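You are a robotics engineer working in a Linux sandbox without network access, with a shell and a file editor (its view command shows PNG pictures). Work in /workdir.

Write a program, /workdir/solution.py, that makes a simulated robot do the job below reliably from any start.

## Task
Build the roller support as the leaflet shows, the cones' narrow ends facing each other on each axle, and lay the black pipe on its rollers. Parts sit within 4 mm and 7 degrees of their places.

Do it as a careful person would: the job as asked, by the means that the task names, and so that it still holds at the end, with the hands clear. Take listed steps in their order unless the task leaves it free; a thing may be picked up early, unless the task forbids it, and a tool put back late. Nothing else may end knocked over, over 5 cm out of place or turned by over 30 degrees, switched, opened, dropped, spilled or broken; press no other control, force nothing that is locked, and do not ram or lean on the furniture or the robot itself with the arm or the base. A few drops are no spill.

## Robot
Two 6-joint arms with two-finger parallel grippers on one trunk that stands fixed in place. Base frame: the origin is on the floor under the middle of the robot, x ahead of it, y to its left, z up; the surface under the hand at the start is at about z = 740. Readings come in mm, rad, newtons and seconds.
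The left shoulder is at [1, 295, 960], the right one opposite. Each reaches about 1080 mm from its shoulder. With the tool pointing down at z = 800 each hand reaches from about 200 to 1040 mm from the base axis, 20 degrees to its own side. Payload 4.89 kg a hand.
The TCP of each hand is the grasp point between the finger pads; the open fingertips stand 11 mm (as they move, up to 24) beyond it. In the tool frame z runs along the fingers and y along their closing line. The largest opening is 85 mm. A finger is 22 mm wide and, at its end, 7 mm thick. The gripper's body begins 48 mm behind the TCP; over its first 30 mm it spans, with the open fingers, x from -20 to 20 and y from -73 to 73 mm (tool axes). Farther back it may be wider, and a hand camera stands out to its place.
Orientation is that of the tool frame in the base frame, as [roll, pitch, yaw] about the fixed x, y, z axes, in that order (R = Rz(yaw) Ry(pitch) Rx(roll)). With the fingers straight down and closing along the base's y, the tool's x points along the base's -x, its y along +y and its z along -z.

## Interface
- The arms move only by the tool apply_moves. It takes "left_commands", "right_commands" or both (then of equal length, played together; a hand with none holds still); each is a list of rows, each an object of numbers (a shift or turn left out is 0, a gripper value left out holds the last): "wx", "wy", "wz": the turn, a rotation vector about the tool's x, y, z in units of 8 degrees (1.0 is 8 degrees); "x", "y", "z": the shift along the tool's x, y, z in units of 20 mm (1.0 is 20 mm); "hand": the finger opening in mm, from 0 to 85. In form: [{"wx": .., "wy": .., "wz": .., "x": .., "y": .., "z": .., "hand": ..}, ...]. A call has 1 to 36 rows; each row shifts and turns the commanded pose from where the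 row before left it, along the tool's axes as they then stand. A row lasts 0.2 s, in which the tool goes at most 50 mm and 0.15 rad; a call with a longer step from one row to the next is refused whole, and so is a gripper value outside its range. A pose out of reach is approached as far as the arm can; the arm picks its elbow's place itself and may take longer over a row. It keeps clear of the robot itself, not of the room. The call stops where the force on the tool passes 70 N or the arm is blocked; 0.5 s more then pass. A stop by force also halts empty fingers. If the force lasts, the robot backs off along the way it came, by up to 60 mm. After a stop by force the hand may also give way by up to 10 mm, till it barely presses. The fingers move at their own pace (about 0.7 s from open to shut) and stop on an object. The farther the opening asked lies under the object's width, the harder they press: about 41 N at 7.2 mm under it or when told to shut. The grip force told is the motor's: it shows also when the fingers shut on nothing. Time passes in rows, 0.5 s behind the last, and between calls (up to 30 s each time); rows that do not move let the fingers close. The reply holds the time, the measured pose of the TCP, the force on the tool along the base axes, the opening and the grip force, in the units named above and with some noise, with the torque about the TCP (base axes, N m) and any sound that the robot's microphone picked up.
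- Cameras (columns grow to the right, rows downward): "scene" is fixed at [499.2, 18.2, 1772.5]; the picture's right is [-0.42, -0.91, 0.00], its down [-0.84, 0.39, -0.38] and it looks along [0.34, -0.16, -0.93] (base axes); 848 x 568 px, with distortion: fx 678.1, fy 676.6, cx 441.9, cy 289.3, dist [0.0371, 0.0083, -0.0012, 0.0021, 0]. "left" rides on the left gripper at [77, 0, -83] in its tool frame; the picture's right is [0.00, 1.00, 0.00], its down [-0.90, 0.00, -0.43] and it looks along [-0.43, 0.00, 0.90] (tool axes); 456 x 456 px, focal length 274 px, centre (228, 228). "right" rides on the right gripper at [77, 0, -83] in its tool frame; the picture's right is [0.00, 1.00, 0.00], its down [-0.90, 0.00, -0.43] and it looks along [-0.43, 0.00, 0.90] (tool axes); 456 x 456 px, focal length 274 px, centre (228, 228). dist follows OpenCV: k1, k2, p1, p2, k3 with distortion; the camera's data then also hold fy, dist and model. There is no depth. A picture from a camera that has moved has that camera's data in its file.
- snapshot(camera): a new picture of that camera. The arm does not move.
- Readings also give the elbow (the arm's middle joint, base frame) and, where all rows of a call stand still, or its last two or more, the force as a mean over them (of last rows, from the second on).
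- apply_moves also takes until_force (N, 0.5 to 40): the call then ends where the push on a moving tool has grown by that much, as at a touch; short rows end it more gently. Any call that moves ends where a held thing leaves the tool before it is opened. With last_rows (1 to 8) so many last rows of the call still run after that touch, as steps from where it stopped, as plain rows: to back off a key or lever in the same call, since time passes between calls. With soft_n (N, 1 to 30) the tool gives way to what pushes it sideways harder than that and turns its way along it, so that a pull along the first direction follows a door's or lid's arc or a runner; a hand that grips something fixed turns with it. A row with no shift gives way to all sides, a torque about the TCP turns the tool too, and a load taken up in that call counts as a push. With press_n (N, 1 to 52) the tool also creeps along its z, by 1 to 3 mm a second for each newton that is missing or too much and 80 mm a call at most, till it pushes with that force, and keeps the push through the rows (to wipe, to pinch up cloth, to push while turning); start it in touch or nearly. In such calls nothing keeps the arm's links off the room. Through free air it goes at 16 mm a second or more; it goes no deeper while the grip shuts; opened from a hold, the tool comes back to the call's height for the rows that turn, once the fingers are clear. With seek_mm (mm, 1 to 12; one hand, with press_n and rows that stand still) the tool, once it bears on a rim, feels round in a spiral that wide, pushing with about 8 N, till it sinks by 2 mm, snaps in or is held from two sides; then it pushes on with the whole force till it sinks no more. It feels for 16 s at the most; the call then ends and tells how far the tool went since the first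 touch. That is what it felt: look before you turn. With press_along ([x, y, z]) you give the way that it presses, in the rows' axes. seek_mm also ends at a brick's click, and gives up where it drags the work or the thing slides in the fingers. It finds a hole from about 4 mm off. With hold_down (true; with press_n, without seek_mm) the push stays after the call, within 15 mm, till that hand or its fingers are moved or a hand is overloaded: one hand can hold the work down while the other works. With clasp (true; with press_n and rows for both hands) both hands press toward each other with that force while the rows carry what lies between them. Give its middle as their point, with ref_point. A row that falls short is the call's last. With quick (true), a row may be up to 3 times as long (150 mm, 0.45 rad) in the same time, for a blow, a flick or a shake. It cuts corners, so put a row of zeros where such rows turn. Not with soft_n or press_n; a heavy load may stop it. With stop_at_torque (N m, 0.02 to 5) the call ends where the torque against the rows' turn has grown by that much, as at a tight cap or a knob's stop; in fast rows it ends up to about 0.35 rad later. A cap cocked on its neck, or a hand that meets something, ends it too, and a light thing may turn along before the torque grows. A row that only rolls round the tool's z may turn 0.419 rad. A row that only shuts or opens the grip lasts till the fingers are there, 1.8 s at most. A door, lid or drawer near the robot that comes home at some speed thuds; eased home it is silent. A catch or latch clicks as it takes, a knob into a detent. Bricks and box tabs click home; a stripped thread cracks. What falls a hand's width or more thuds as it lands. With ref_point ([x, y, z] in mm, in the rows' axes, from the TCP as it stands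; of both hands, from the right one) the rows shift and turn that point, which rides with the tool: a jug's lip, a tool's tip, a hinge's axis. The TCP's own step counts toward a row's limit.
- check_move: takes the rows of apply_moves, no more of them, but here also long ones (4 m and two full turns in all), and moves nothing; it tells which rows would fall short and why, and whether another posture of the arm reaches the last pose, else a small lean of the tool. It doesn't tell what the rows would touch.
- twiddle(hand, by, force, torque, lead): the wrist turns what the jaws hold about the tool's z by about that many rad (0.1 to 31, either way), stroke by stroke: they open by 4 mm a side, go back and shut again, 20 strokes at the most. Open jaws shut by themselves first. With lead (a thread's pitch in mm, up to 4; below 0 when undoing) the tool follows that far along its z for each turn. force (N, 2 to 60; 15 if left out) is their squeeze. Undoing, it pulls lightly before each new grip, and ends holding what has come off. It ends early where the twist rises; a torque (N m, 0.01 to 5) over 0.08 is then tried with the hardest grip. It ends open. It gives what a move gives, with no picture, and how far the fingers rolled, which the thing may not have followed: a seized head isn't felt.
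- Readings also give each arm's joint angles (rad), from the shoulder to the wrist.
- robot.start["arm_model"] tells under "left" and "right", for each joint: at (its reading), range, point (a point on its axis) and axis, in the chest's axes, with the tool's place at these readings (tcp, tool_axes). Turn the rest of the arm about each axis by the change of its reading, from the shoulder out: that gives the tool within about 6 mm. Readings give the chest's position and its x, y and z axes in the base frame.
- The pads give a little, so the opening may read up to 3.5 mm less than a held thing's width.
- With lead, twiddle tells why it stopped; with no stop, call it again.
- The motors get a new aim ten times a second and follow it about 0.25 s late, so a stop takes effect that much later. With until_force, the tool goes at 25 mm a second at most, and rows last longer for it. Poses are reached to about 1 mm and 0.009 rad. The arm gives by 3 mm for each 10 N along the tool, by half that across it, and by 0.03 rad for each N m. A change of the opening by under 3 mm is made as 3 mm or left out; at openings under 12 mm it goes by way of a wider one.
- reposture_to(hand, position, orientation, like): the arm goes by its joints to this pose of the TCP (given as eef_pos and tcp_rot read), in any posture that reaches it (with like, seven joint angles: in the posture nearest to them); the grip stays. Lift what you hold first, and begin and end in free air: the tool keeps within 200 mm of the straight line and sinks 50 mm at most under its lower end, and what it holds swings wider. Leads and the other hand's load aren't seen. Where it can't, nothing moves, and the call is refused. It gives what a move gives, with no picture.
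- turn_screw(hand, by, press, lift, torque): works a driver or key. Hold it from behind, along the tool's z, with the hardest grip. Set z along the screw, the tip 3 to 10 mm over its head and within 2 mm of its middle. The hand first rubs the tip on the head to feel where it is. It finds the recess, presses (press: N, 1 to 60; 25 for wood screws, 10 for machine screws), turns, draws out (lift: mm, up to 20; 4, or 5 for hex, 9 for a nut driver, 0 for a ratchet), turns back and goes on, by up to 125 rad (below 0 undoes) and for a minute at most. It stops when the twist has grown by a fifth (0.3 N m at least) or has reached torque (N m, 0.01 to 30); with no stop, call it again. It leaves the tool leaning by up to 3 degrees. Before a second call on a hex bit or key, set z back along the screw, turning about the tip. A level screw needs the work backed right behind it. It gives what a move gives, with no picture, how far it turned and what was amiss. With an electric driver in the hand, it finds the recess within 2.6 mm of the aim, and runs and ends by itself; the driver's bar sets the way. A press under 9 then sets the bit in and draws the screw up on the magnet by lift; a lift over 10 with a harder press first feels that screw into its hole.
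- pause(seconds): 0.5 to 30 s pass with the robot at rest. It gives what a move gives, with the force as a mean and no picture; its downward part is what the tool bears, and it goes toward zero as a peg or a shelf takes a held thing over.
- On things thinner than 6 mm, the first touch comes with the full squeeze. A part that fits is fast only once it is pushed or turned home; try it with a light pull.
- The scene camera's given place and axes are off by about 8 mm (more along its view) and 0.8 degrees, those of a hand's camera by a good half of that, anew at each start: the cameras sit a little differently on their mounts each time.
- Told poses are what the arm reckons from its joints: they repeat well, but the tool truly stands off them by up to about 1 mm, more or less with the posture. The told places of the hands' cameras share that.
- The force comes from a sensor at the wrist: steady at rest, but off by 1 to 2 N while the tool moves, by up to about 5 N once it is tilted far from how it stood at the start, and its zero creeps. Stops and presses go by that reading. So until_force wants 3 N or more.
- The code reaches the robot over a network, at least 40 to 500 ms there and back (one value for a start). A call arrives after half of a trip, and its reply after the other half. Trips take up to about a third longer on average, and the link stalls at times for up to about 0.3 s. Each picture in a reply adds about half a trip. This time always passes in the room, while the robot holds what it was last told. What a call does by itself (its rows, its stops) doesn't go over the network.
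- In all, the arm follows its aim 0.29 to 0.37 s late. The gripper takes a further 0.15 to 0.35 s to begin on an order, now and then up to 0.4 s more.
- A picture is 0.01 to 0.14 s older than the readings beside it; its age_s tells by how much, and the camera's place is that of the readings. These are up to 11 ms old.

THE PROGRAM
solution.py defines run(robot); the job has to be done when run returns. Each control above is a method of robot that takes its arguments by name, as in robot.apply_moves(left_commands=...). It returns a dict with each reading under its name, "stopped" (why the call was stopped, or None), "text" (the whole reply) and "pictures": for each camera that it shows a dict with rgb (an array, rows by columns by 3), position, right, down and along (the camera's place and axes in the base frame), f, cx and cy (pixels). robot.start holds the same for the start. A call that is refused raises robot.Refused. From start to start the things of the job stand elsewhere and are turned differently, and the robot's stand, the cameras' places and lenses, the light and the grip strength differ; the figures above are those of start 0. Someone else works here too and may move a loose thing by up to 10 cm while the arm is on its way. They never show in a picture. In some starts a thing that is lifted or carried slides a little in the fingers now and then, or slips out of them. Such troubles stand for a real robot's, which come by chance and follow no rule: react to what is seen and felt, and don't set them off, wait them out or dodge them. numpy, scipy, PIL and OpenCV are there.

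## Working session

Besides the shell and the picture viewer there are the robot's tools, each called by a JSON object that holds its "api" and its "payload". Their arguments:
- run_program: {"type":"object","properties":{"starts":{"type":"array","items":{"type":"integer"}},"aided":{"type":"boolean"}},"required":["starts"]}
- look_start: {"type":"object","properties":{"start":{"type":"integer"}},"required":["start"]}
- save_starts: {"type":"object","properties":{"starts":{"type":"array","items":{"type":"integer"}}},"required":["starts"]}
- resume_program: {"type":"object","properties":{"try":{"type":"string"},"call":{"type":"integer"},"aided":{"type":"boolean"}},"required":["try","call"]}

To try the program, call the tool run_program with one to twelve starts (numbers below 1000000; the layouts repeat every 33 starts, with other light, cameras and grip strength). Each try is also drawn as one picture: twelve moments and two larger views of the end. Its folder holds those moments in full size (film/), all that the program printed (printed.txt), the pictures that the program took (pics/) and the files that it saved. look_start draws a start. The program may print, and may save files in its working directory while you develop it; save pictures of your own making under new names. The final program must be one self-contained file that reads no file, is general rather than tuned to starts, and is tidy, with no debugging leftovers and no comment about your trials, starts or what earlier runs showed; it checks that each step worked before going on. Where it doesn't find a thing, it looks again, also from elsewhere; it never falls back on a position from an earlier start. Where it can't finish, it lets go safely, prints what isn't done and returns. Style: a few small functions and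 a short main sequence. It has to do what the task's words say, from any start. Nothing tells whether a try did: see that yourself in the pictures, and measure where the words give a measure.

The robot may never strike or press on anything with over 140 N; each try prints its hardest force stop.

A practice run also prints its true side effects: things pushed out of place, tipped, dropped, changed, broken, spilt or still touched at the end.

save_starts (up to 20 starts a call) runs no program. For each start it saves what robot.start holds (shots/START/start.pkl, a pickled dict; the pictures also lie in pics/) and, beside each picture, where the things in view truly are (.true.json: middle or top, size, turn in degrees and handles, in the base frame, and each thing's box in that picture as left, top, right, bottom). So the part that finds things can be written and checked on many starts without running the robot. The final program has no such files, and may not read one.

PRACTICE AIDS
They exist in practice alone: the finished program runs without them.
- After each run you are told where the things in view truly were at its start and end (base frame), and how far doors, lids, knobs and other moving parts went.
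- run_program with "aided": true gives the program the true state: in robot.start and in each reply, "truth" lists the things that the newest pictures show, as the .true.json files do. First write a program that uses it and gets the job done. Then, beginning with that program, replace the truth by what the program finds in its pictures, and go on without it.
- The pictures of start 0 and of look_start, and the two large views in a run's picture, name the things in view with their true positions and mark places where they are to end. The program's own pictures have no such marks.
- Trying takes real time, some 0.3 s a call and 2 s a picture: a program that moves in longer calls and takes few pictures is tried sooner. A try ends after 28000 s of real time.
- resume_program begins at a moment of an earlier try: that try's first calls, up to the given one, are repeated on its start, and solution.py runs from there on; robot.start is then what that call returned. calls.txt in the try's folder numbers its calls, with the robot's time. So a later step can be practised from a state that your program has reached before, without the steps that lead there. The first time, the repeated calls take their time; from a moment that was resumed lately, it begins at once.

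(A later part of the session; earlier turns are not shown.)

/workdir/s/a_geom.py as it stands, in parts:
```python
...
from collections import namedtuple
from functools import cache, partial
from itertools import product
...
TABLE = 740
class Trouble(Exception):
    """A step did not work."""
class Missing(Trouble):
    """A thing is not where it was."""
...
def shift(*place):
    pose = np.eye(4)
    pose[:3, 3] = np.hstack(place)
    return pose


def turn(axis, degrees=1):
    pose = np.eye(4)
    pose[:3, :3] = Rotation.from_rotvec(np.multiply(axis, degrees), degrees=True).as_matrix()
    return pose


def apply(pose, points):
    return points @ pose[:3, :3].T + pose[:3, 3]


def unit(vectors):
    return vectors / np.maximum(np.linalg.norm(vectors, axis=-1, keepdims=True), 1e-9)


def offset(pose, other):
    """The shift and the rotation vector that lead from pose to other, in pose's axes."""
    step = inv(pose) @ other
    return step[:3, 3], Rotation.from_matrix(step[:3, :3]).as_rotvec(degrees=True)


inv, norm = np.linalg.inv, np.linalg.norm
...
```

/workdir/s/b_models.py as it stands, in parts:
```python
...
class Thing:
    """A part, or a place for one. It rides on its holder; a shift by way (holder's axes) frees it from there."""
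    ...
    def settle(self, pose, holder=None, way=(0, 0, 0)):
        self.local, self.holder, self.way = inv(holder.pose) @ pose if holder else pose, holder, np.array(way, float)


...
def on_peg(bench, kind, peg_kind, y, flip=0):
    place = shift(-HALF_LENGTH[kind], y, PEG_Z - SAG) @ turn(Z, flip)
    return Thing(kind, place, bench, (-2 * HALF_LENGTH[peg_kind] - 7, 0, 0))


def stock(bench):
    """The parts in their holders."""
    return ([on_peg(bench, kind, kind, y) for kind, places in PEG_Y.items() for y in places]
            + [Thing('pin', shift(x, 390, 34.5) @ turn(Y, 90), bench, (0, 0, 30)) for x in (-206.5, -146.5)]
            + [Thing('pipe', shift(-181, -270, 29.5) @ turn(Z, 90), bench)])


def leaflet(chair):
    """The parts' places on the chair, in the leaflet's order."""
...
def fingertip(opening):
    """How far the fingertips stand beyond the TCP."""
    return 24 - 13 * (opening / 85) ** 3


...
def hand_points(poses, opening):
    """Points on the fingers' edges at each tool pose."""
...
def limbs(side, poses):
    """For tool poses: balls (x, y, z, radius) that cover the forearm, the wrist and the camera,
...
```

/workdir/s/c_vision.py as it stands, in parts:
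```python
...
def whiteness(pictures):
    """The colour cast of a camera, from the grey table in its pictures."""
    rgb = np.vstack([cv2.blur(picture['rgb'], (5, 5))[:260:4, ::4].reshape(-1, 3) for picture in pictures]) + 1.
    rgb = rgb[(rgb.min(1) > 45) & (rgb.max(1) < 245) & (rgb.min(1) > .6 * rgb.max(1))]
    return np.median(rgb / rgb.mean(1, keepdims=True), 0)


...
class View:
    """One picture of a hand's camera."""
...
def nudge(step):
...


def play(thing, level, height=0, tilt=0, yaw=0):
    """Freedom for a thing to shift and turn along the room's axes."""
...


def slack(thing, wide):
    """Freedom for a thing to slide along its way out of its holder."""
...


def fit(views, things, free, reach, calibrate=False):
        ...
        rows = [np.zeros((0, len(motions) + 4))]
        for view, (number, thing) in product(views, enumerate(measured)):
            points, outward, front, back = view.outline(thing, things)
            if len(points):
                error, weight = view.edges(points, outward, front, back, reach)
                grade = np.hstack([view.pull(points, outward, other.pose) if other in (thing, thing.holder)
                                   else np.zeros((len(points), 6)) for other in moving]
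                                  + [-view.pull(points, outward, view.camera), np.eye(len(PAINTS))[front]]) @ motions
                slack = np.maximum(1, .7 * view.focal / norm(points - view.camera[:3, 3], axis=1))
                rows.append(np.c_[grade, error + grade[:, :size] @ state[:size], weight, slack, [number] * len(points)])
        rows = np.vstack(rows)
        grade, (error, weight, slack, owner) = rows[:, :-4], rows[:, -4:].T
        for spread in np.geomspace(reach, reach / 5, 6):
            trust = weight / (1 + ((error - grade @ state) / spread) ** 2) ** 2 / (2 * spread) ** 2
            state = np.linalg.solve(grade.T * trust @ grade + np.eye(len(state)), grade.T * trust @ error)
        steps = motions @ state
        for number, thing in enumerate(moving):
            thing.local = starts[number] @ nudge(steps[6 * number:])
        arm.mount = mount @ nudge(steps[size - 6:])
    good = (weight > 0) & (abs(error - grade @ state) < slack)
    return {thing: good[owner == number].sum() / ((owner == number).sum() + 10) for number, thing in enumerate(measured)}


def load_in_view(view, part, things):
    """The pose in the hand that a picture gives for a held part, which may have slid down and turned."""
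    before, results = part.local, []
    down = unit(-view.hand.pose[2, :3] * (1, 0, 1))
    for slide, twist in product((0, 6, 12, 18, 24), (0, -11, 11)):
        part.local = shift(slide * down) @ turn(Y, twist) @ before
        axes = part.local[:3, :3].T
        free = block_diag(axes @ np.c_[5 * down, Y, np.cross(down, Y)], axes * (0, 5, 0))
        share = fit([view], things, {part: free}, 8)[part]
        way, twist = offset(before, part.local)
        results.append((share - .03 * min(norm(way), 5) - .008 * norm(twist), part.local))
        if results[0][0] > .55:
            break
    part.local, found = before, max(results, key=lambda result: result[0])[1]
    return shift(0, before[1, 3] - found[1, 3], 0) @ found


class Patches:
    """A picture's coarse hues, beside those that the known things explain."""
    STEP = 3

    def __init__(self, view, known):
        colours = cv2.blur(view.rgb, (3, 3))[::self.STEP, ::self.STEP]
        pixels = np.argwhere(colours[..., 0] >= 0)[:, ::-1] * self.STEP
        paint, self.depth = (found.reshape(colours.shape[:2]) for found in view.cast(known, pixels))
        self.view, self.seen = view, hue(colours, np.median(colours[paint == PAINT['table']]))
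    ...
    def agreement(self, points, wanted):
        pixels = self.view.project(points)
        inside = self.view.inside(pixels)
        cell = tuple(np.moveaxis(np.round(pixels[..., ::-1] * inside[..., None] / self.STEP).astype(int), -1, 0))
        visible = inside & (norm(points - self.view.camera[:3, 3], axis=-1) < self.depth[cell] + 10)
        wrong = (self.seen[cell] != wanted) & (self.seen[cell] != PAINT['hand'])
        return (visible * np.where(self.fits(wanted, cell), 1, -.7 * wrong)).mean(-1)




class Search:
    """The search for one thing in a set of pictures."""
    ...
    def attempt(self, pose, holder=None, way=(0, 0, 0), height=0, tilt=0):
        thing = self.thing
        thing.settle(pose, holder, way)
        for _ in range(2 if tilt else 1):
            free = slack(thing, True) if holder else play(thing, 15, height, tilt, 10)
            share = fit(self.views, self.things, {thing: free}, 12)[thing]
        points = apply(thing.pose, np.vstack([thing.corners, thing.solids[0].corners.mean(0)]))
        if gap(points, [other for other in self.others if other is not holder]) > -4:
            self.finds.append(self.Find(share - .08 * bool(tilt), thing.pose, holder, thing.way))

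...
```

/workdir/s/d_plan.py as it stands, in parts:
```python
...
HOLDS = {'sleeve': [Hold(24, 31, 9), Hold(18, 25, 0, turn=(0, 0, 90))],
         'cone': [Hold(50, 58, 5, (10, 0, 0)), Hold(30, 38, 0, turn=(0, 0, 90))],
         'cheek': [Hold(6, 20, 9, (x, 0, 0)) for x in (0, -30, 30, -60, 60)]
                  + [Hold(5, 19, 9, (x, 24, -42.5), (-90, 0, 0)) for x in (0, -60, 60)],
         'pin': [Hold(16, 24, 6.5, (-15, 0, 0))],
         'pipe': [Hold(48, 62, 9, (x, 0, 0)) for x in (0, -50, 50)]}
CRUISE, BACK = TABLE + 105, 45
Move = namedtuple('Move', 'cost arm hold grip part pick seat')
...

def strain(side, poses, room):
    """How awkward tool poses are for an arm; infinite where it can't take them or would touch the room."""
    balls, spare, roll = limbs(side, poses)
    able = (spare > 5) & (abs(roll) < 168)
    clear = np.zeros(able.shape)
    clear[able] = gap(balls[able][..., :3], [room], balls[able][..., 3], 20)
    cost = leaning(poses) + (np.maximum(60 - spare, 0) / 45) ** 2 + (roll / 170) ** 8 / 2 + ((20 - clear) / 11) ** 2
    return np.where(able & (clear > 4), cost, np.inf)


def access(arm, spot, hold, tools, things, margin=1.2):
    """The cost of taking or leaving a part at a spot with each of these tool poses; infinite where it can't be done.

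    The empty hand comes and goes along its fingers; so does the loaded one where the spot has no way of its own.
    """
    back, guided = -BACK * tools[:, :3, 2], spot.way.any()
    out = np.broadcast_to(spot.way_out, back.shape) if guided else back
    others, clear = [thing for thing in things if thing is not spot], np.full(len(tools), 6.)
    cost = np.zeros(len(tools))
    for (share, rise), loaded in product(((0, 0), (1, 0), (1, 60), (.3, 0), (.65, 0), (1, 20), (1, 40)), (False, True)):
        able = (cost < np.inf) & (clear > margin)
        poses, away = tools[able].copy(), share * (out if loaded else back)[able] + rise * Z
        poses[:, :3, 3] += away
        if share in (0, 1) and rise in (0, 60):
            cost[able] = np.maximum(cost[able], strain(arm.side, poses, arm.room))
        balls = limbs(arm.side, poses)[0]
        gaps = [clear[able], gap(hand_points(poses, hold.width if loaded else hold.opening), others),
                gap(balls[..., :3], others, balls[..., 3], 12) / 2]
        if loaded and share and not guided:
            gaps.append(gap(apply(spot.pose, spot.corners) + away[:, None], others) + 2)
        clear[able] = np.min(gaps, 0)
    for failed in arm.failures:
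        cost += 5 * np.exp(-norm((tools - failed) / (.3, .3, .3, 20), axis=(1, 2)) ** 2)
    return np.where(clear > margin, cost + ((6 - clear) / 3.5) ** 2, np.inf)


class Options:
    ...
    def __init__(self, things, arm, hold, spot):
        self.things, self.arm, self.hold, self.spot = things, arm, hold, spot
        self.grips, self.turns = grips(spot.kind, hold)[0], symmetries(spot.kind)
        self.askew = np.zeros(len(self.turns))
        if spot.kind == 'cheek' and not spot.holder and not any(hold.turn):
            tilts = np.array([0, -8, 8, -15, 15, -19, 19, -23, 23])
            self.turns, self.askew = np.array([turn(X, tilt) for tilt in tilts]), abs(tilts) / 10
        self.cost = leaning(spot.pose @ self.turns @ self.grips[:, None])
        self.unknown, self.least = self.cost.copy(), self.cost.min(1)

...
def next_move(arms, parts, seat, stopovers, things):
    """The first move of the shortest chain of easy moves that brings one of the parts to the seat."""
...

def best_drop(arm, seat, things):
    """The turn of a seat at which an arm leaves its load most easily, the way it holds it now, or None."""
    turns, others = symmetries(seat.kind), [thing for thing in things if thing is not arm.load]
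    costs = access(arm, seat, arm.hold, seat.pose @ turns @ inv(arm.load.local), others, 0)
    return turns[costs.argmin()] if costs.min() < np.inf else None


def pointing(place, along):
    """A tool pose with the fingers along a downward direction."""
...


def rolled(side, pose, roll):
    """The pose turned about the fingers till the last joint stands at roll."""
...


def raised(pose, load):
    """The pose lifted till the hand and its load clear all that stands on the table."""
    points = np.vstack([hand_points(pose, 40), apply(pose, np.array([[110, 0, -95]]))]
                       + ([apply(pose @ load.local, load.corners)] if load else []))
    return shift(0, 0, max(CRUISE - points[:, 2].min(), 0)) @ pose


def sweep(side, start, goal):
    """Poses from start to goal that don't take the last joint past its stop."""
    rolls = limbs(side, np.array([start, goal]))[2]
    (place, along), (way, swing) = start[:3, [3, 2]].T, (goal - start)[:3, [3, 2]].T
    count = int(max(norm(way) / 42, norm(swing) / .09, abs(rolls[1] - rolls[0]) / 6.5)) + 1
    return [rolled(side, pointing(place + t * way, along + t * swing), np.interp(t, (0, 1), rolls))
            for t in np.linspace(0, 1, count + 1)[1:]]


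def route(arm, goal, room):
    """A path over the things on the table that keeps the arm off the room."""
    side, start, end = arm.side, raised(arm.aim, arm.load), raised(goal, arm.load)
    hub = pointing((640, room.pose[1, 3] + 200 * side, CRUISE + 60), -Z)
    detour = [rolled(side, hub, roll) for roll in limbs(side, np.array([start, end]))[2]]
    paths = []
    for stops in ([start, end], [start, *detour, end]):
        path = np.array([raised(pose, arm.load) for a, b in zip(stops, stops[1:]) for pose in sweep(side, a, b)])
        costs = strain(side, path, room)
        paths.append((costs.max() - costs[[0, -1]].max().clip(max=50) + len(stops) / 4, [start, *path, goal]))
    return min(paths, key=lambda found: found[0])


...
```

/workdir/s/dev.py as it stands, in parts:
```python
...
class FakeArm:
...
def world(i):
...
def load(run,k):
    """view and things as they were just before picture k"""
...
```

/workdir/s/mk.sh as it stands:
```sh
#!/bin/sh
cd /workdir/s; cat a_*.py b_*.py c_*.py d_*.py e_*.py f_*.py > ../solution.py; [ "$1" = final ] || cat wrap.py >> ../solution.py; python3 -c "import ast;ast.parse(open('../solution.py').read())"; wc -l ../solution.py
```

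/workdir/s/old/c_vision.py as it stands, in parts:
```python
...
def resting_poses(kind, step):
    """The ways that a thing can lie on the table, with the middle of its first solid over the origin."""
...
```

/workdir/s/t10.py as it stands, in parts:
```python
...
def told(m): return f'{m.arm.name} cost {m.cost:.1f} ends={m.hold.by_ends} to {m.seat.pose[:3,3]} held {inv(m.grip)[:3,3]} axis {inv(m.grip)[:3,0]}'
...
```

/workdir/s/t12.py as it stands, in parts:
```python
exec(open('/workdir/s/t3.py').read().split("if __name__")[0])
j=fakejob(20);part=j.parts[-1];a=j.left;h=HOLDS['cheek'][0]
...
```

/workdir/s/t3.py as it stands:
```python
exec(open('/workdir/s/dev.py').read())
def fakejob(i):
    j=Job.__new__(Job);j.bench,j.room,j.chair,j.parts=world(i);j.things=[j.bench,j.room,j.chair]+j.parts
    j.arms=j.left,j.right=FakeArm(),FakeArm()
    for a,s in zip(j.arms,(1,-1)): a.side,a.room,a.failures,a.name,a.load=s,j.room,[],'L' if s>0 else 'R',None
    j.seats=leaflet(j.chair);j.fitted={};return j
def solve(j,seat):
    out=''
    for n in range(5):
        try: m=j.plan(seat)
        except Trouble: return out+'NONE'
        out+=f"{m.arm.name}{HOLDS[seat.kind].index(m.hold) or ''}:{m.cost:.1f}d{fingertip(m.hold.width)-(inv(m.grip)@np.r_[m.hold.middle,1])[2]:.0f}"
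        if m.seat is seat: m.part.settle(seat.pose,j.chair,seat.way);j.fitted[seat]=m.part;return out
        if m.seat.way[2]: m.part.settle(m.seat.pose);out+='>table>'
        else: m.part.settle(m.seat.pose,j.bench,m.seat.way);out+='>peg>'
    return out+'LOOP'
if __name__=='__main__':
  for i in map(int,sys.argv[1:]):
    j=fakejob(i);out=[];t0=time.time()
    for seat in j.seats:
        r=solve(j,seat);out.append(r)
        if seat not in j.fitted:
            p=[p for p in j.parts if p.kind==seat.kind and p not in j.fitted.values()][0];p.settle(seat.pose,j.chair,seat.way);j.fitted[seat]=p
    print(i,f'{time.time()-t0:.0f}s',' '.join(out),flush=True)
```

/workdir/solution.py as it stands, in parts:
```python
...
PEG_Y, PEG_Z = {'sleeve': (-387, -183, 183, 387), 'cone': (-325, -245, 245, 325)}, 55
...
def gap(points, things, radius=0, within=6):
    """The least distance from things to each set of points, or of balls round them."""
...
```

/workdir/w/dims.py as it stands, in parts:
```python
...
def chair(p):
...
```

View /workdir/w/m0.png

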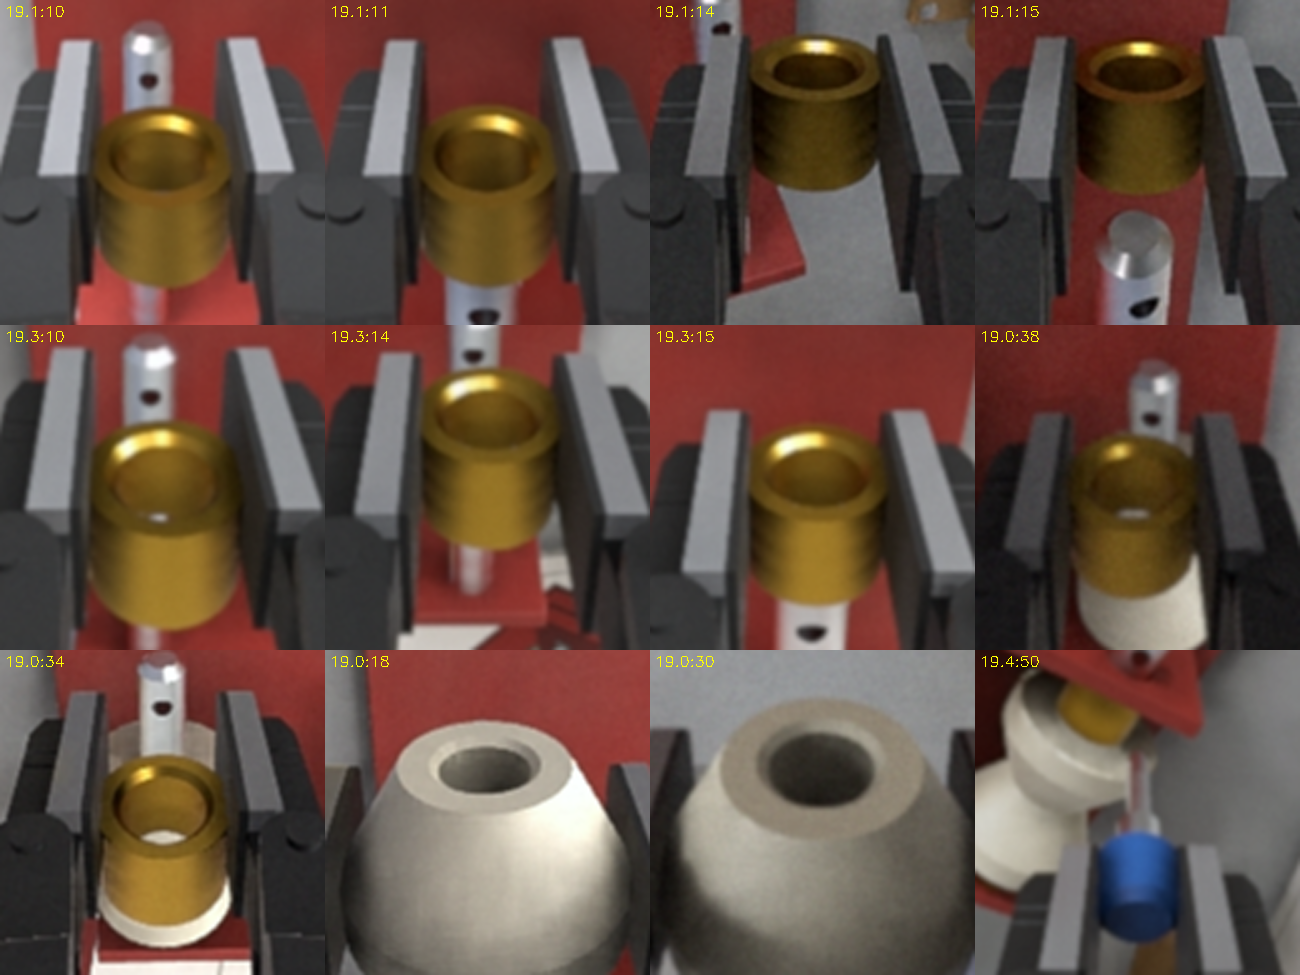

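```bash
cd /workdir/s; cat > e_arm.py <<'E'
# ---------------------------------------------------------------- moving

class Arm:
    """One arm with its camera; aim is the pose that it was last told."""

    def __init__(self, robot, name, room, things):
        self.robot, self.name, self.room, self.things = robot, name, room, things
        self.side, self.mount, self.white = 1 if name == 'left' else -1, np.eye(4), None
        self.load, self.hold, self.parked, self.failures = None, None, False, []
        self.read(robot.start)
        self.aim = self.pose

    def read(self, reply):
        self.pose = shift(reply[f'{self.name}_eef_pos'])
        self.pose[:3, :3] = Rotation.from_euler('xyz', reply[f'{self.name}_tcp_rot']).as_matrix()
        self.opening = reply[f'{self.name}_grip_width']

    def picture(self):
        return self.robot.snapshot(camera=self.name)['pictures'][self.name]

    def look(self):
        return View(self, self.picture())

    def send(self, rows, goal, **options):
        """Play rows that lead to goal; returns whether they ran to their end."""
        for first in range(0, len(rows), 36):
            reply = self.robot.apply_moves(**{f'{self.name}_commands': rows[first:first + 36]}, **options)
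            self.read(reply)
            if stopped := reply['stopped'] or 'leant' in reply['text']:
                break
        miss, twist = offset(goal, self.pose)
        arrived, soft = not stopped and norm(miss) < 3 and norm(twist) < 2, 'soft_n' in options
        self.aim = goal @ nudge(.3 * np.r_[miss, twist]) if arrived and not soft else self.pose
        if self.load and (self.opening < 2 or 'left the tool' in str(stopped)):
            raise Missing(self.unload())
        return arrived or soft and not stopped

    def move(self, *goals, step=45, opening=None, **options):
        """Go straight from goal to goal, by so many mm a row; returns whether the way was free."""
        rows, pose = [], self.aim
        for goal in goals:
            way, twist = offset(pose, goal)
            count = int(max(norm(way) / step, norm(twist) / 8.3)) + 1
            for done in range(count):
                values = np.r_[turn(twist, -done / count)[:3, :3] @ way / 20, twist / 8] / count
                rows.append(dict(zip(('x', 'y', 'z', 'wx', 'wy', 'wz'), values.tolist())))
            pose = goal
        if opening is not None:
            rows[0]['hand'] = opening
        self.parked = False
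        return self.send(rows + [{'x': 0}] * ('soft_n' not in options), pose, **options)

    def approach(self, *goals, force=10):
        """Go slowly and stop at a touch; returns whether the last goal was reached."""
        self.move(*goals, step=5, until_force=force)
        return norm((self.pose - goals[-1])[:3, 3]) < 2.5

    def feel(self, way, step, force):
        """Go straight, giving way sideways, till the force stops it; returns whether the way was free."""
        return self.move(shift(way) @ self.aim, step=step, until_force=force, soft_n=2)

    def grip(self, opening):
        self.send([{'hand': opening}, {'x': 0}], self.aim)

    def unload(self, holder=None, way=(0, 0, 0)):
        part, self.load = self.load, None
        part.settle(part.pose, holder, way)
        return part

    def withdraw(self):
        """Take the empty hand up and away from the work."""
        if raised(self, self.aim)[2, 3] > self.aim[2, 3] + 1:
            self.move(self.aim @ shift(0, 0, -BACK), step=15)
        self.move(raised(self, self.aim), opening=85)

    def let_go(self, holder=None, way=(0, 0, 0)):
        self.unload(holder, way)
        self.grip(self.hold.opening)
        self.withdraw()

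    def set_down(self):
        """Lower the load till it touches, and leave it."""
        self.feel(Z * (TABLE - 5 - apply(self.load.pose, self.load.corners)[:, 2].min()), 1.5, 5)
        self.let_go()

    def slide_home(self, seat):
        """Feel the load in along a seat's way, slowly where it enters and where it ends, and leave it there.

        Returns whether it went home; if not, it is drawn out again.
        """
        out, entry = unit(seat.way_out), self.aim
        depth, aside = norm(seat.way), 0
        for mark, step in ((max(depth - 15, 4), 1.5), (4, 4.5), (-6, 1)):
            free = depth < mark + 1 or self.feel(out * (mark - depth), step, 7)
            way = (self.load.pose - seat.pose)[:3, 3]
            depth, aside = way @ out, norm(np.cross(way, out))
            if not free or aside > 6:
                break
        if abs(depth) < 3.5 and aside <= 6:
            self.let_go(seat.holder, seat.way)
            return True
        self.feel(out * (norm(seat.way) - depth), 4.5, 20)
        return False


E
sed -i 's/        out, entry = unit(seat.way_out), self.aim\n//' e_arm.py
python3 - <<'E'
import re
s=open('/workdir/s/e_arm.py').read()
s=s.replace("""        out, entry = unit(seat.way_out), self.aim
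        depth, aside = norm(seat.way), 0
""","""        out, depth = unit(seat.way_out), norm(seat.way)
""")
open('/workdir/s/e_arm.py','w').write(s)

s=open('/workdir/s/d_plan.py').read()
s=s.replace("CRUISE, BACK = TABLE + 105, 45","BACK = 45")
s=s.replace("if spot.kind == 'cheek' and not spot.holder and not any(hold.turn):","if spot.kind == 'cheek' and not spot.way.any() and not any(hold.turn):")
a=s.index("def raised("); b=s.index("def sweep(")
s=s[:a]+'''def raised(arm, pose):
    """The pose lifted till the hand and its load clear all that stands on the table."""
    tops = [apply(thing.pose, thing.corners)[:, 2].max() for thing in arm.things if thing not in (arm.room, arm.load)]
    points = np.vstack([hand_points(pose, 40), apply(pose, np.array([[110, 0, -95]]))]
                       + ([apply(pose @ arm.load.local, arm.load.corners)] if arm.load else []))
    return shift(0, 0, max(max(tops + [TABLE + 87]) + 18 - points[:, 2].min(), 0)) @ pose


'''+s[b:]
a=s.index("def route(")
s=s[:a]+'''def route(arm, goal):
    """A path over the things on the table that keeps the arm off the room, and how much it strains the arm."""
    side, start, end = arm.side, raised(arm, arm.aim), raised(arm, goal)
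    hub = pointing((640, arm.room.pose[1, 3] + 200 * side, TABLE + 165), -Z)
    detour = [rolled(side, hub, roll) for roll in limbs(side, np.array([start, end]))[2]]
    paths = []
    for stops in ([start, end], [start, *detour, end]):
        path = np.array([raised(arm, pose) for a, b in zip(stops, stops[1:]) for pose in sweep(side, a, b)])
        costs = strain(arm, path)
        paths.append(([start, *path, goal], costs.max() - costs[[0, -1]].max().clip(max=50) + len(stops) / 4))
    return min(paths, key=lambda found: found[1])


def viewpoint(arm, target, distance, roll):
    """An easy tool pose that points at the target, with the last joint near roll, or None."""
    leans = product(np.arange(-.8, .9, .2), repeat=2)
    poses = [pointing(target, (x, y, -1)) @ shift(0, 0, -distance) for x, y in leans]
    poses = np.array([raised(arm, rolled(arm.side, pose, roll)) for pose in poses])
    costs = strain(arm, poses)
    return poses[costs.argmin()] if costs.min() < np.inf else None


'''
s=s.replace("def strain(side, poses, room):","def strain(arm, poses):").replace("""    balls, spare, roll = limbs(side, poses)
    able""","""    balls, spare, roll = limbs(arm.side, poses)
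    able""").replace("[room], balls[able]","[arm.room], balls[able]").replace("strain(arm.side, poses, arm.room)","strain(arm, poses)")
s=s.replace("def best_drop(arm, seat, things):","def best_drop(arm, seat):").replace("[thing for thing in things if thing is not arm.load]","[thing for thing in arm.things if thing is not arm.load]")
open('/workdir/s/d_plan.py','w').write(s)

s=open('/workdir/s/c_vision.py').read()
s=s.replace("slack = np.maximum(1, .7","leeway = np.maximum(1, .7").replace("weight, slack, [number]","weight, leeway, [number]").replace("(error, weight, slack, owner)","(error, weight, leeway, owner)").replace("@ state) < slack)","@ state) < leeway)")
a=s.index("def load_in_view("); b=s.index("class Patches")
s=s[:a]+'''def follow_load(view, things):
    """Correct the pose of a held part that has slid down in the fingers; returns whether it has.

    Its turn is left alone where the outline tells little about it.
    """
    part, down = view.arm.load, unit(-view.hand.pose[2, :3] * (1, 0, 1))
    before, results, turning = part.local, [], part.kind not in ('sleeve', 'pin')
    for slide, twist in product((0, 6, 12, 18, 24), (0, -11, 11) if turning else (0,)):
        part.local = shift(slide * down) @ turn(Y, twist) @ before
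        axes = part.local[:3, :3].T
        free = block_diag(axes @ np.c_[5 * down, Y, np.cross(down, Y)], axes * (0, 5 * turning, 0))
        share = fit([view], things, {part: free}, 8)[part]
        way, twist = offset(before, part.local)
        results.append((share - .03 * min(norm(way), 5) - .008 * norm(twist), part.local))
        if results[0][0] > .55:
            break
    found = max(results, key=lambda result: result[0])[1]
    slid = (apply(found - before, part.corners) @ down).max() > 4
    part.local = shift(0, before[1, 3] - found[1, 3], 0) @ found if slid else before
    return slid


'''+s[b:]
s=s.replace("mean(-1)\n\n\n\n\nclass Search","mean(-1)\n\n\nclass Search")
s=s.replace("""        thing.settle(pose, holder, way)
        for _ in range(2 if tilt else 1):""","""        thing.settle(pose, holder, way)
        start, along = thing.local, unit(thing.way)
        for _ in range(2 if tilt else 1):""")
s=s.replace("""            self.finds.append(self.Find(share - .08 * bool(tilt), thing.pose, holder, thing.way))""","""            way = thing.way - along * ((thing.local - start)[:3, 3] @ along)
            self.finds.append(self.Find(share - .08 * bool(tilt), thing.pose, holder, way))""")
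if not s.endswith("\n\n\n"): s=s.rstrip('\n')+"\n\n\n"
open('/workdir/s/c_vision.py','w').write(s)
E
cat > f_job.py <<'E'
# ---------------------------------------------------------------- the job

class Job:
    def __init__(self, robot):
        self.bench, self.chair, self.cheek = (Thing(kind, np.eye(4)) for kind in ('bench', 'chair', 'cheek'))
        self.room, self.things = Thing('room', np.eye(4), self.bench), []
        self.parts, self.seats = stock(self.bench) + [self.cheek], leaflet(self.chair)
        self.arms = self.left, self.right = [Arm(robot, name, self.room, self.things) for name in ('left', 'right')]

    # -- getting about

    def park(self, arm):
        if not arm.parked:
            rest = pointing((400, 340 * arm.side, 1000), -Z)
            arm.parked = arm.move(*route(arm, rest)[0] if self.things else sweep(arm.side, arm.aim, rest))

    def travel(self, arm, goal):
        """Go over the things to a goal, with the other arm out of the way; returns whether it got there."""
        self.park(self.left if arm is self.right else self.right)
        path, cost = route(arm, goal)
        return cost < np.inf and arm.move(*path, step=12 if arm.load else 45)

    def views(self, arm, targets):
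        """Pictures from the given targets, distances and angles of the last joint, as far as they are in reach."""
        poses = [viewpoint(arm, *target) for target in targets]
        return [arm.look() for pose in poses if pose is not None and self.travel(arm, pose)]

    def on_bench(self, *place):
        return apply(self.bench.pose, np.array(place))

    # -- finding things

    def find_bench(self):
        arm, views = self.right, []
        self.park(self.left)
        self.things += [self.bench, self.room] + self.parts[:-1]
        for y in (-150, -320, 20):
            arm.move(*sweep(arm.side, arm.aim, pointing((640, y, 1040), (.25, 0, -1))), opening=85)
            picture = arm.picture()
            arm.white = whiteness([picture])
            views.append(View(arm, picture))
            if Search(views, self.bench, self.things).run() > .3:
                self.bench.local[2, 3] = TABLE
                return views
        raise Trouble('the racks were not found')

    def survey(self):
        """Find the bench, the chair and the cheek, and calibrate both hands' cameras on them."""
        views = self.find_bench()
        views += self.views(self.right, [(self.on_bench(-60, y, 0), 280, 0) for y in (-250, 270)])
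        self.calibrate(views)
        self.left.white = self.right.white
        for thing in (self.chair, self.cheek):
            self.things.append(thing)
            if Search(views, thing, self.things).run() < .3:
                self.find_again(self.right, thing)
        middle = apply(self.chair.pose, np.array([-70, 0, 30]))
        self.calibrate(views + self.views(self.right, [(middle, 150, roll) for roll in (-130, -10, 110)]))
        spots = [((-150, 270, 20), -110), ((-40, 250, 30), 0), ((-100, 150, 30), 110)]
        views = self.views(self.left, [(self.on_bench(*spot), 170, roll) for spot, roll in spots])
        self.left.white = self.right.white * whiteness([{'rgb': view.rgb} for view in views])
        for view in views:
            view.rgb *= self.right.white / self.left.white
        self.calibrate(views)

    def calibrate(self, views):
        for reach in (16, 4):
            free = {thing: play(thing, 3, yaw=1) for thing in self.things if not thing.holder}
            shares = fit(views, self.things, free, reach, calibrate=True)
        if shares[self.bench] < .3:
            raise Trouble(f'the {views[0].arm.name} camera could not be calibrated')

    def freedom(self, thing, wide):
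        """How far a thing, and what holds it, may be from where it is believed to be."""
        if thing is self.bench:
            return {thing: play(thing, 1)}
        if thing.holder:
            return {thing: slack(thing, wide), **self.freedom(thing.holder, wide)}
        return {thing: play(thing, 8, yaw=5) if wide else play(thing, .5, yaw=.2)}

    def measure(self, view, thing):
        """Correct a thing's pose by a picture; returns whether it is about where it was."""
        results = [(.25, False, {})]
        for wide in (False, True):
            free = self.freedom(thing, wide)
            before = {other: other.local for other in free}
            share = fit([view], self.things, free, 14 if wide else 5)[thing]
            results.append((share - .12 * wide, True, {other: other.local for other in free}))
            for other in free:
                other.local = before[other]
        _, found, poses = max(results, key=lambda result: result[0])
        for other in poses:
            other.local = poses[other]
        return found

    def search(self, arm, thing, target, distance, rolls):
        """Look at a target from several sides; returns how surely the thing was found."""
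        views = self.views(arm, [(target, distance, roll) for roll in rolls])
        spots = [spot for spot in self.seats + stock(self.bench)
                 if spot.kind == thing.kind and norm((spot.pose[:3, 3] - target)[:2]) < 150]
        return Search(views, thing, self.things).run(spots) if len(views) > 1 else 0

    def find_again(self, arm, thing):
        """Look for a thing where it was, then all over the table, and measure it from close by."""
        last = thing.pose[:3, 3] * (1, 1, 0) + TABLE * Z
        places = [self.on_bench(x, y, 0) for x, y in ((-100, 0), (-100, -280), (90, -350), (-100, 280), (90, 330))]
        for place in 2 * [last, *sorted(places, key=lambda place: norm(place - last))]:
            eye = arm if arm.load else self.left if place[1] > self.bench.pose[1, 3] + 150 else self.right
            if self.search(eye, thing, place, 230, (-60, 50)) > .25:
                middle = apply(thing.pose, thing.corners.mean(0))
                if self.search(eye, thing, middle, 170 if thing is self.chair else 120, (-100, -10, 80)) > .4:
                    return
        raise Trouble(f'the {thing.kind} is lost')

    # -- choosing what to do

    def table_spots(self, kind, lift=0):
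        """Ways to lay a part down at the two roomiest places on the table."""
        standing = [thing for thing in self.things if thing is not self.room and thing.holder not in self.arms]
        places = apply(self.bench.pose, np.array(list(product(range(-220, -60, 20), range(-340, 341, 20), [3]))))
        space = gap(places[:, None], standing, within=110 if kind in ('cheek', 'pipe') else 70) - .03 * abs(places[:, 1])
        first = places[space.argmax()]
        second = places[np.argmax(space - 100 * (norm(places - first, axis=1) < 200))]
        return [Thing(kind, shift(place[:2], lift) @ pose, way=12 * Z)
                for place in (first, second) for pose in resting_poses(kind, 60 if kind == 'cheek' else 90)]

    def stopovers(self, kind):
        """Free places to leave a part for a new grip."""
        pegs = [(peg, y) for peg, places in PEG_Y.items() for y in places if kind in (peg, 'sleeve')]
        spots = [on_peg(self.bench, kind, *peg, flip) for peg in pegs for flip in (0, 180)[:1 + (kind == 'cone')]]
        return [spot for spot in spots if not self.part_at(spot, 30)] + self.table_spots(kind)

    def part_at(self, spot, within=3.5):
        return next((part for part in self.parts if norm((part.pose - spot.pose)[:3, 3]) < within), None)

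    def plan(self, seat):
        """The next move towards filling a seat; a part that lies about goes first."""
        fitted = [self.part_at(other) for other in self.seats[:self.seats.index(seat)]]
        parts = [part for part in self.parts if part.kind == seat.kind and part not in fitted]
        strays = [part for part in parts if part.holder is not self.bench][:1]
        things = [thing for thing in self.things if thing not in strays]
        return next_move(self.arms, strays or parts, seat, self.stopovers(seat.kind), things)

    # -- handling

    def take(self, move):
        """Grip a part and draw it out of its place."""
        arm, part, hold = move.arm, move.part, move.hold
        tool, home = part.pose @ move.pick @ move.grip, (part.holder, part.way)
        if self.travel(arm, raised(arm, tool @ shift(0, 0, -BACK))):
            if not self.measure(arm.look(), part):
                raise Missing(part)
            tool = part.pose @ move.pick @ move.grip
            back, out = tool @ shift(0, 0, -BACK), shift(part.way_out) @ tool
            arm.move(raised(arm, back), opening=hold.opening)
            if arm.approach(back, tool):
                arm.grip(0)
                if abs(arm.opening - hold.width + 1) < 3:
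                    part.settle(part.pose @ move.pick, arm)
                    arm.load, arm.hold, part.local[1, 3] = part, hold, 0
                    if arm.approach(out if home[0] and home[1].any() else back, force=20):
                        return
                    arm.approach(tool)
                    arm.unload(*home)
                arm.grip(hold.opening)
        arm.failures.append(tool)
        raise Missing(part)

    def line_up(self, arm, seat, drop):
        """Bring the load to where a seat's way begins, checking both by sight; returns whether that worked."""
        def entry():
            return shift(seat.way_out) @ seat.pose @ drop @ inv(arm.load.local)

        if not self.travel(arm, raised(arm, entry())):
            return False
        view = arm.look()
        follow_load(view, self.things)
        if seat.holder and not self.measure(view, seat.holder) or not arm.approach(raised(arm, entry()), entry(), force=8):
            return False
        return not follow_load(arm.look(), self.things) or arm.approach(entry(), force=8)

    def put(self, arm, seat):
        """Leave the load on a seat and look whether it stays; returns False if it is still in the hand."""
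        part, drop = arm.load, best_drop(arm, seat)
        if drop is None:
            return False
        if not (self.line_up(arm, seat, drop) and (arm.slide_home(seat) if seat.holder else arm.set_down())):
            arm.failures.append(seat.pose @ drop @ inv(part.local))
            return False
        if not self.measure(arm.look(), part) or seat.holder and not self.part_at(seat, 3):
            raise Missing(part)
        return True

    def deliver(self, arm, seat):
        """Bring the load to a seat; where that fails twice, lay it on the table for a new grip."""
        for _ in range(2):
            if self.put(arm, seat):
                return
            self.find_again(arm, self.chair)
        if not any(self.put(arm, spot) for lift in (0, 20) for spot in self.table_spots(seat.kind, lift)):
            raise Trouble(f'no place was found to lay the {seat.kind} down')

    def fill(self, seat):
        """Work till a part sits on a seat."""
        for _ in range(10):
            move = self.plan(seat)
            try:
                self.take(move)
                self.deliver(move.arm, move.seat)
            except Missing as missing:
                move.arm.withdraw()
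                self.find_again(move.arm, self.chair)
                self.find_again(move.arm, missing.thing)
            if self.part_at(seat):
                return
        raise Trouble(f'a {seat.kind} could not be fitted')

    def finish(self):
        """Empty the hands and take them away from the work."""
        for arm in self.arms:
            with suppress(Missing):
                if arm.load:
                    arm.set_down()
            self.park(arm)


def run(robot):
    job, done = Job(robot), 0
    try:
        job.survey()
        for seat in job.seats:
            job.fill(seat)
            done += 1
    except (Trouble, robot.Refused) as trouble:
        print(f'Stopped, as {trouble}. Not fitted:', ', '.join(seat.kind for seat in job.seats[done:]))
    job.finish()
E
python3 - <<'E'
s=open('/workdir/s/a_geom.py').read()
s=s.replace("from functools import","from contextlib import suppress\nfrom functools import")
open('/workdir/s/a_geom.py','w').write(s)
s=open('/workdir/s/e_arm.py').read()
s=s.replace('''        """Lower the load till it touches, and leave it."""
        self.feel(Z * (TABLE - 5 - apply(self.load.pose, self.load.corners)[:, 2].min()), 1.5, 5)
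        self.let_go()
''','''        """Lower the load till it touches, and leave it; that always works."""
        self.feel(Z * (TABLE - 5 - apply(self.load.pose, self.load.corners)[:, 2].min()), 1.5, 5)
        self.let_go()
        return True
''')
open('/workdir/s/e_arm.py','w').write(s)
E
cat > wrap.py <<'E'


# ================= development wrapper
import pickle as _pk, time as _tm, traceback as _tb
np.set_printoptions(precision=1, suppress=True, linewidth=200, formatter={'float': lambda x: '0' if abs(x) < .05 else f'{x:.1f}'})
_LOG, _S = [], {'t': 0, 'n': 0, 'job': None, 'truth': None}
_DROPS = {}  #DROPS
def _log(*a): _LOG.append(f"{_S['t']:6.1f} c{_S['n']} " + ' '.join(map(str, a)))
def _v(T): return np.r_[T[:3, 3], Rotation.from_matrix(T[:3, :3]).as_rotvec(degrees=True)]
class _Robot:
    def __init__(s, r): s.r, s.start, s.Refused, s.k = r, r.start, r.Refused, 0
    def __getattr__(s, n): return getattr(s.r, n)
    def apply_moves(s, **kw):
        r = s.r.apply_moves(**kw); _S['t'] = r['time_s']; _S['n'] += 1
        h = 'left' if 'left_commands' in kw else 'right'
        if r['stopped']: _log('  STOP', h, r['stopped'][11:70], r[h + '_eef_pos'], 'F', r[h + '_force'], 'w', r[h + '_grip_width'])
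        snd = [l[:150] for l in r['text'].split('\n') if 'sound' in l.lower() or 'heard' in l.lower() or 'thud' in l or 'leant' in l]
        if snd: _log('  SOUND', snd)
        _S['reply'] = r
        return r
    def snapshot(s, camera):
        r = s.r.snapshot(camera=camera); _S['n'] += 1; _S['truth'] = r.get('truth'); _S['pic'] = s.k
        job = _S['job']; d = {k: v for k, v in {**_S['reply'], **r}.items() if k != 'pictures'}; p = dict(r['pictures'][camera])
        p['rgb'] = cv2.imencode('.png', p['rgb'])[1]; d.update(pic=p, cam=camera, state=_state())
        _pk.dump(d, open(f'v_{s.k:03d}.pkl', 'wb')); s.k += 1
        return r
def _state():
    j = _S['job']; T = j.things
    return dict(things=[(t.kind, t.local, t.holder.name if t.holder in j.arms else T.index(t.holder) if t.holder else None, t.way) for t in T], arms={a.name: (a.mount, a.white) for a in j.arms})
_NAMES = {'sleeve': 'spacer sleeve', 'cone': 'cone roller', 'pin': 'linch pin', 'cheek': 'front cheek', 'pipe': 'heating pipe', 'chair': 'roller chair'}
def _err(t):
    c = apply(t.pose, (t.corners.min(0) + t.corners.max(0)) / 2)
    L = [x for x in _S['truth'] or [] if x['name'] == _NAMES.get(t.kind)]
    if not L: return ''
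    x = min(L, key=lambda x: norm(c - x['centre'])); return f"err{c - x['centre']} tilt{x['tilt']}/{np.degrees(np.arccos(np.clip(t.pose[2, 0 if t.kind not in ('chair', 'cheek') else 2], -1, 1))):.0f}"
_fit = fit; _Q = {'quiet': 0}
def fit(views, things, free, *a, **k):
    b = {t: t.local for t in free}; r = _fit(views, things, free, *a, **k)
    t = list(free)[0]; _Q.setdefault('all', []).append(f"{r[t]:.2f}{_v(inv(b[t]) @ t.local)}")
    if not _Q['quiet']:
        _log(f"  fit p{_S['pic']}", ' | '.join(f"{t.kind} {r[t]:.2f} {_v(inv(b[t]) @ t.local)} {_err(t)}" for t in free), f'mount {_v(views[0].arm.mount)}' if k.get('calibrate') else '')
    return r
_search = Search.run
def _search2(self, *a, **k):
    _Q['quiet'] += 1; t0 = _tm.process_time(); r = _search(self, *a, **k); _Q['quiet'] -= 1; t = self.thing
    _log(f"  search p{_S['pic']}", t.kind, f'{r:.2f}', _v(t.pose), t.holder and t.holder.kind, _err(t), f'{_tm.process_time() - t0:.1f}s'); return r
Search.run = _search2
_follow = follow_load
def follow_load(view, things):
    _Q['quiet'] += 1; _Q['all'] = []; t = view.arm.load; b = t.local; r = _follow(view, things); _Q['quiet'] -= 1
    _log(f"  held p{_S['pic']} {t.kind}", _Q['all'][0], len(_Q['all']), f"SLID {_v(t.local @ inv(b))[3:]} {(t.local - b)[:3, 3]}" if r else '', _err(t)); return r
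def _patch(cls, name):
    f = getattr(cls, name)
    def g(self, *a, **k):
        t0 = _tm.process_time()
        if name == 'measure': _Q['all'] = []; _Q['quiet'] += 1
        if name == 'slide_home': _S['slide'] = a[0]
        if name == 'let_go' and a and _S.get('slide'):
            s = _S['slide']; _log('  home F', _S['reply'][self.name + '_force'], 'off', s.holder.pose[:3, :3].T @ (self.load.pose - s.pose)[:3, 3], 'axis', s.pose[:3, :3].T @ self.load.pose[:3, 0])
        if name == 'line_up' and _DROPS: _drop(self, *a)
        try: r = f(self, *a, **k)
        except Trouble as e:
            if not getattr(e, 'told', 0): _log(' TROUBLE in', name, type(e).__name__, e); e.told = 1
            raise
        if name == 'measure':
            _Q['quiet'] -= 1; _log(f"  see p{_S['pic']} {a[1].kind}", ' '.join(_Q['all']), '->', _err(a[1]), '' if r else 'TROUBLE not seen')
        if name == 'plan': _log(f"PLAN {r.part.kind} {r.arm.name} cost {r.cost:.1f} hold {HOLDS[r.part.kind].index(r.hold)} from {r.part.pose[:3, 3]} to {r.seat.pose[:3, 3]} held {_v(inv(r.grip))[:3]} axis {inv(r.grip)[:3, 0]} {_tm.process_time() - t0:.1f}s")
        if name == 'feel': _log('  feel', r, a[0], 'F', _S['reply'][self.name + '_force']) if not r else 0
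        if name in ('slide_home', 'line_up', 'approach', 'travel') and not r: _log(' TROUBLE', name, 'False')
        return r
    setattr(cls, name, g)
for _n in [n for n, f in vars(Job).items() if callable(f) and n[0] != '_']: _patch(Job, _n)
for _n in ('slide_home', 'let_go', 'approach'): _patch(Arm, _n)
def _drop(job, arm, seat, drop):
    """Forced drop on the way: open the hand at a random point of the carry."""
    key = job.seats.index(seat) if seat in job.seats else None
    if not _DROPS.get(key) or (key, 'done') in _S: return
    _S[key, 'done'] = 1; rng = np.random.default_rng(int(abs(job.chair.pose[0, 3]) * 1000) + key)
    if rng.random() > _DROPS[key]: return
    path = route(arm, raised(arm, shift(seat.way_out) @ seat.pose @ drop @ inv(arm.load.local)))[0]
    job.park(job.left if arm is job.right else job.right)
    arm.move(*path[:rng.integers(1, len(path))], step=12); _log('DROP', arm.load.kind, 'at', arm.load.pose[:3, 3])
    part = arm.unload(); arm.grip(arm.hold.opening); raise Missing(part)
_init = Job.__init__
def _init2(self, robot): _S['job'] = self; _init(self, robot)
Job.__init__ = _init2
_run = run
def run(robot):
    try: _run(_Robot(robot))
    except Exception: _log(_tb.format_exc()); print(_tb.format_exc()[-300:])
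    try:
        r = robot.snapshot(camera='scene'); _pk.dump(dict(state=_state(), truth=r.get('truth')), open('end.pkl', 'wb'))
    except Exception: pass
    open('log.txt', 'w').write('\n'.join(_LOG) + '\n')
E
python3 - <<'E'
s=open('/workdir/s/t3.py').read()
a=s.index("def fakejob"); b=s.index("if __name__")
s=s[:a]+'''def fakejob(i):
    j=Job.__new__(Job);j.bench,j.room,j.chair,j.parts=world(i);j.things=[j.bench,j.room,j.chair]+j.parts;j.cheek=j.parts[-1]
    j.arms=j.left,j.right=[FakeArm(),FakeArm()]
    for a,s in zip(j.arms,(1,-1)): a.side,a.room,a.failures,a.name,a.load,a.things=s,j.room,[],'L' if s>0 else 'R',None,j.things
    j.seats=leaflet(j.chair);return j
def solve(j,seat):
    out=''
    for n in range(5):
        try: m=j.plan(seat)
        except Trouble: return out+'NONE'
        out+=f"{m.arm.name}{HOLDS[seat.kind].index(m.hold) or ''}:{m.cost:.1f}d{fingertip(m.hold.width)-(inv(m.grip)@np.r_[m.hold.middle,1])[2]:.0f}"
        if m.seat is seat: m.part.settle(seat.pose,j.chair,seat.way);return out
        if not m.seat.holder: m.part.settle(m.seat.pose);out+='>table>'
        else: m.part.settle(m.seat.pose,j.bench,m.seat.way);out+='>peg>'
    return out+'LOOP'
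if __name__=='__main__':
  for i in map(int,sys.argv[1:]):
    j=fakejob(i);out=[];t0=time.time()
    for seat in j.seats:
        r=solve(j,seat);out.append(r)
        if not j.part_at(seat):
            p=[p for p in j.parts if p.kind==seat.kind and p.holder is not j.chair][0];p.settle(seat.pose,j.chair,seat.way)
    print(i,f'{time.time()-t0:.0f}s',' '.join(out),flush=True)
'''
open('/workdir/s/t3.py','w').write(s)
E
./mk.sh; python3 t3.py 0 2
```

```text
1203 ../solution.py
0 41s R:1.9d20 R:2.7d20 R:0.3d20 R:0.1d26 R:2.6d15 L:2.3d15 R:2.6d20 R:8.2d7>peg>R:2.1d26 R:0.4d26 R:3.3d11 L:3.8d11 R:1.0d20
2 41s R:2.3d20 R:3.3d20 R:0.4d20 R:0.3d26 L:2.3d20 R:4.7d11 R:2.6d20 R:10.0d4 R:0.6d26 L:2.6d11 R:3.8d11 R:1.0d20
```

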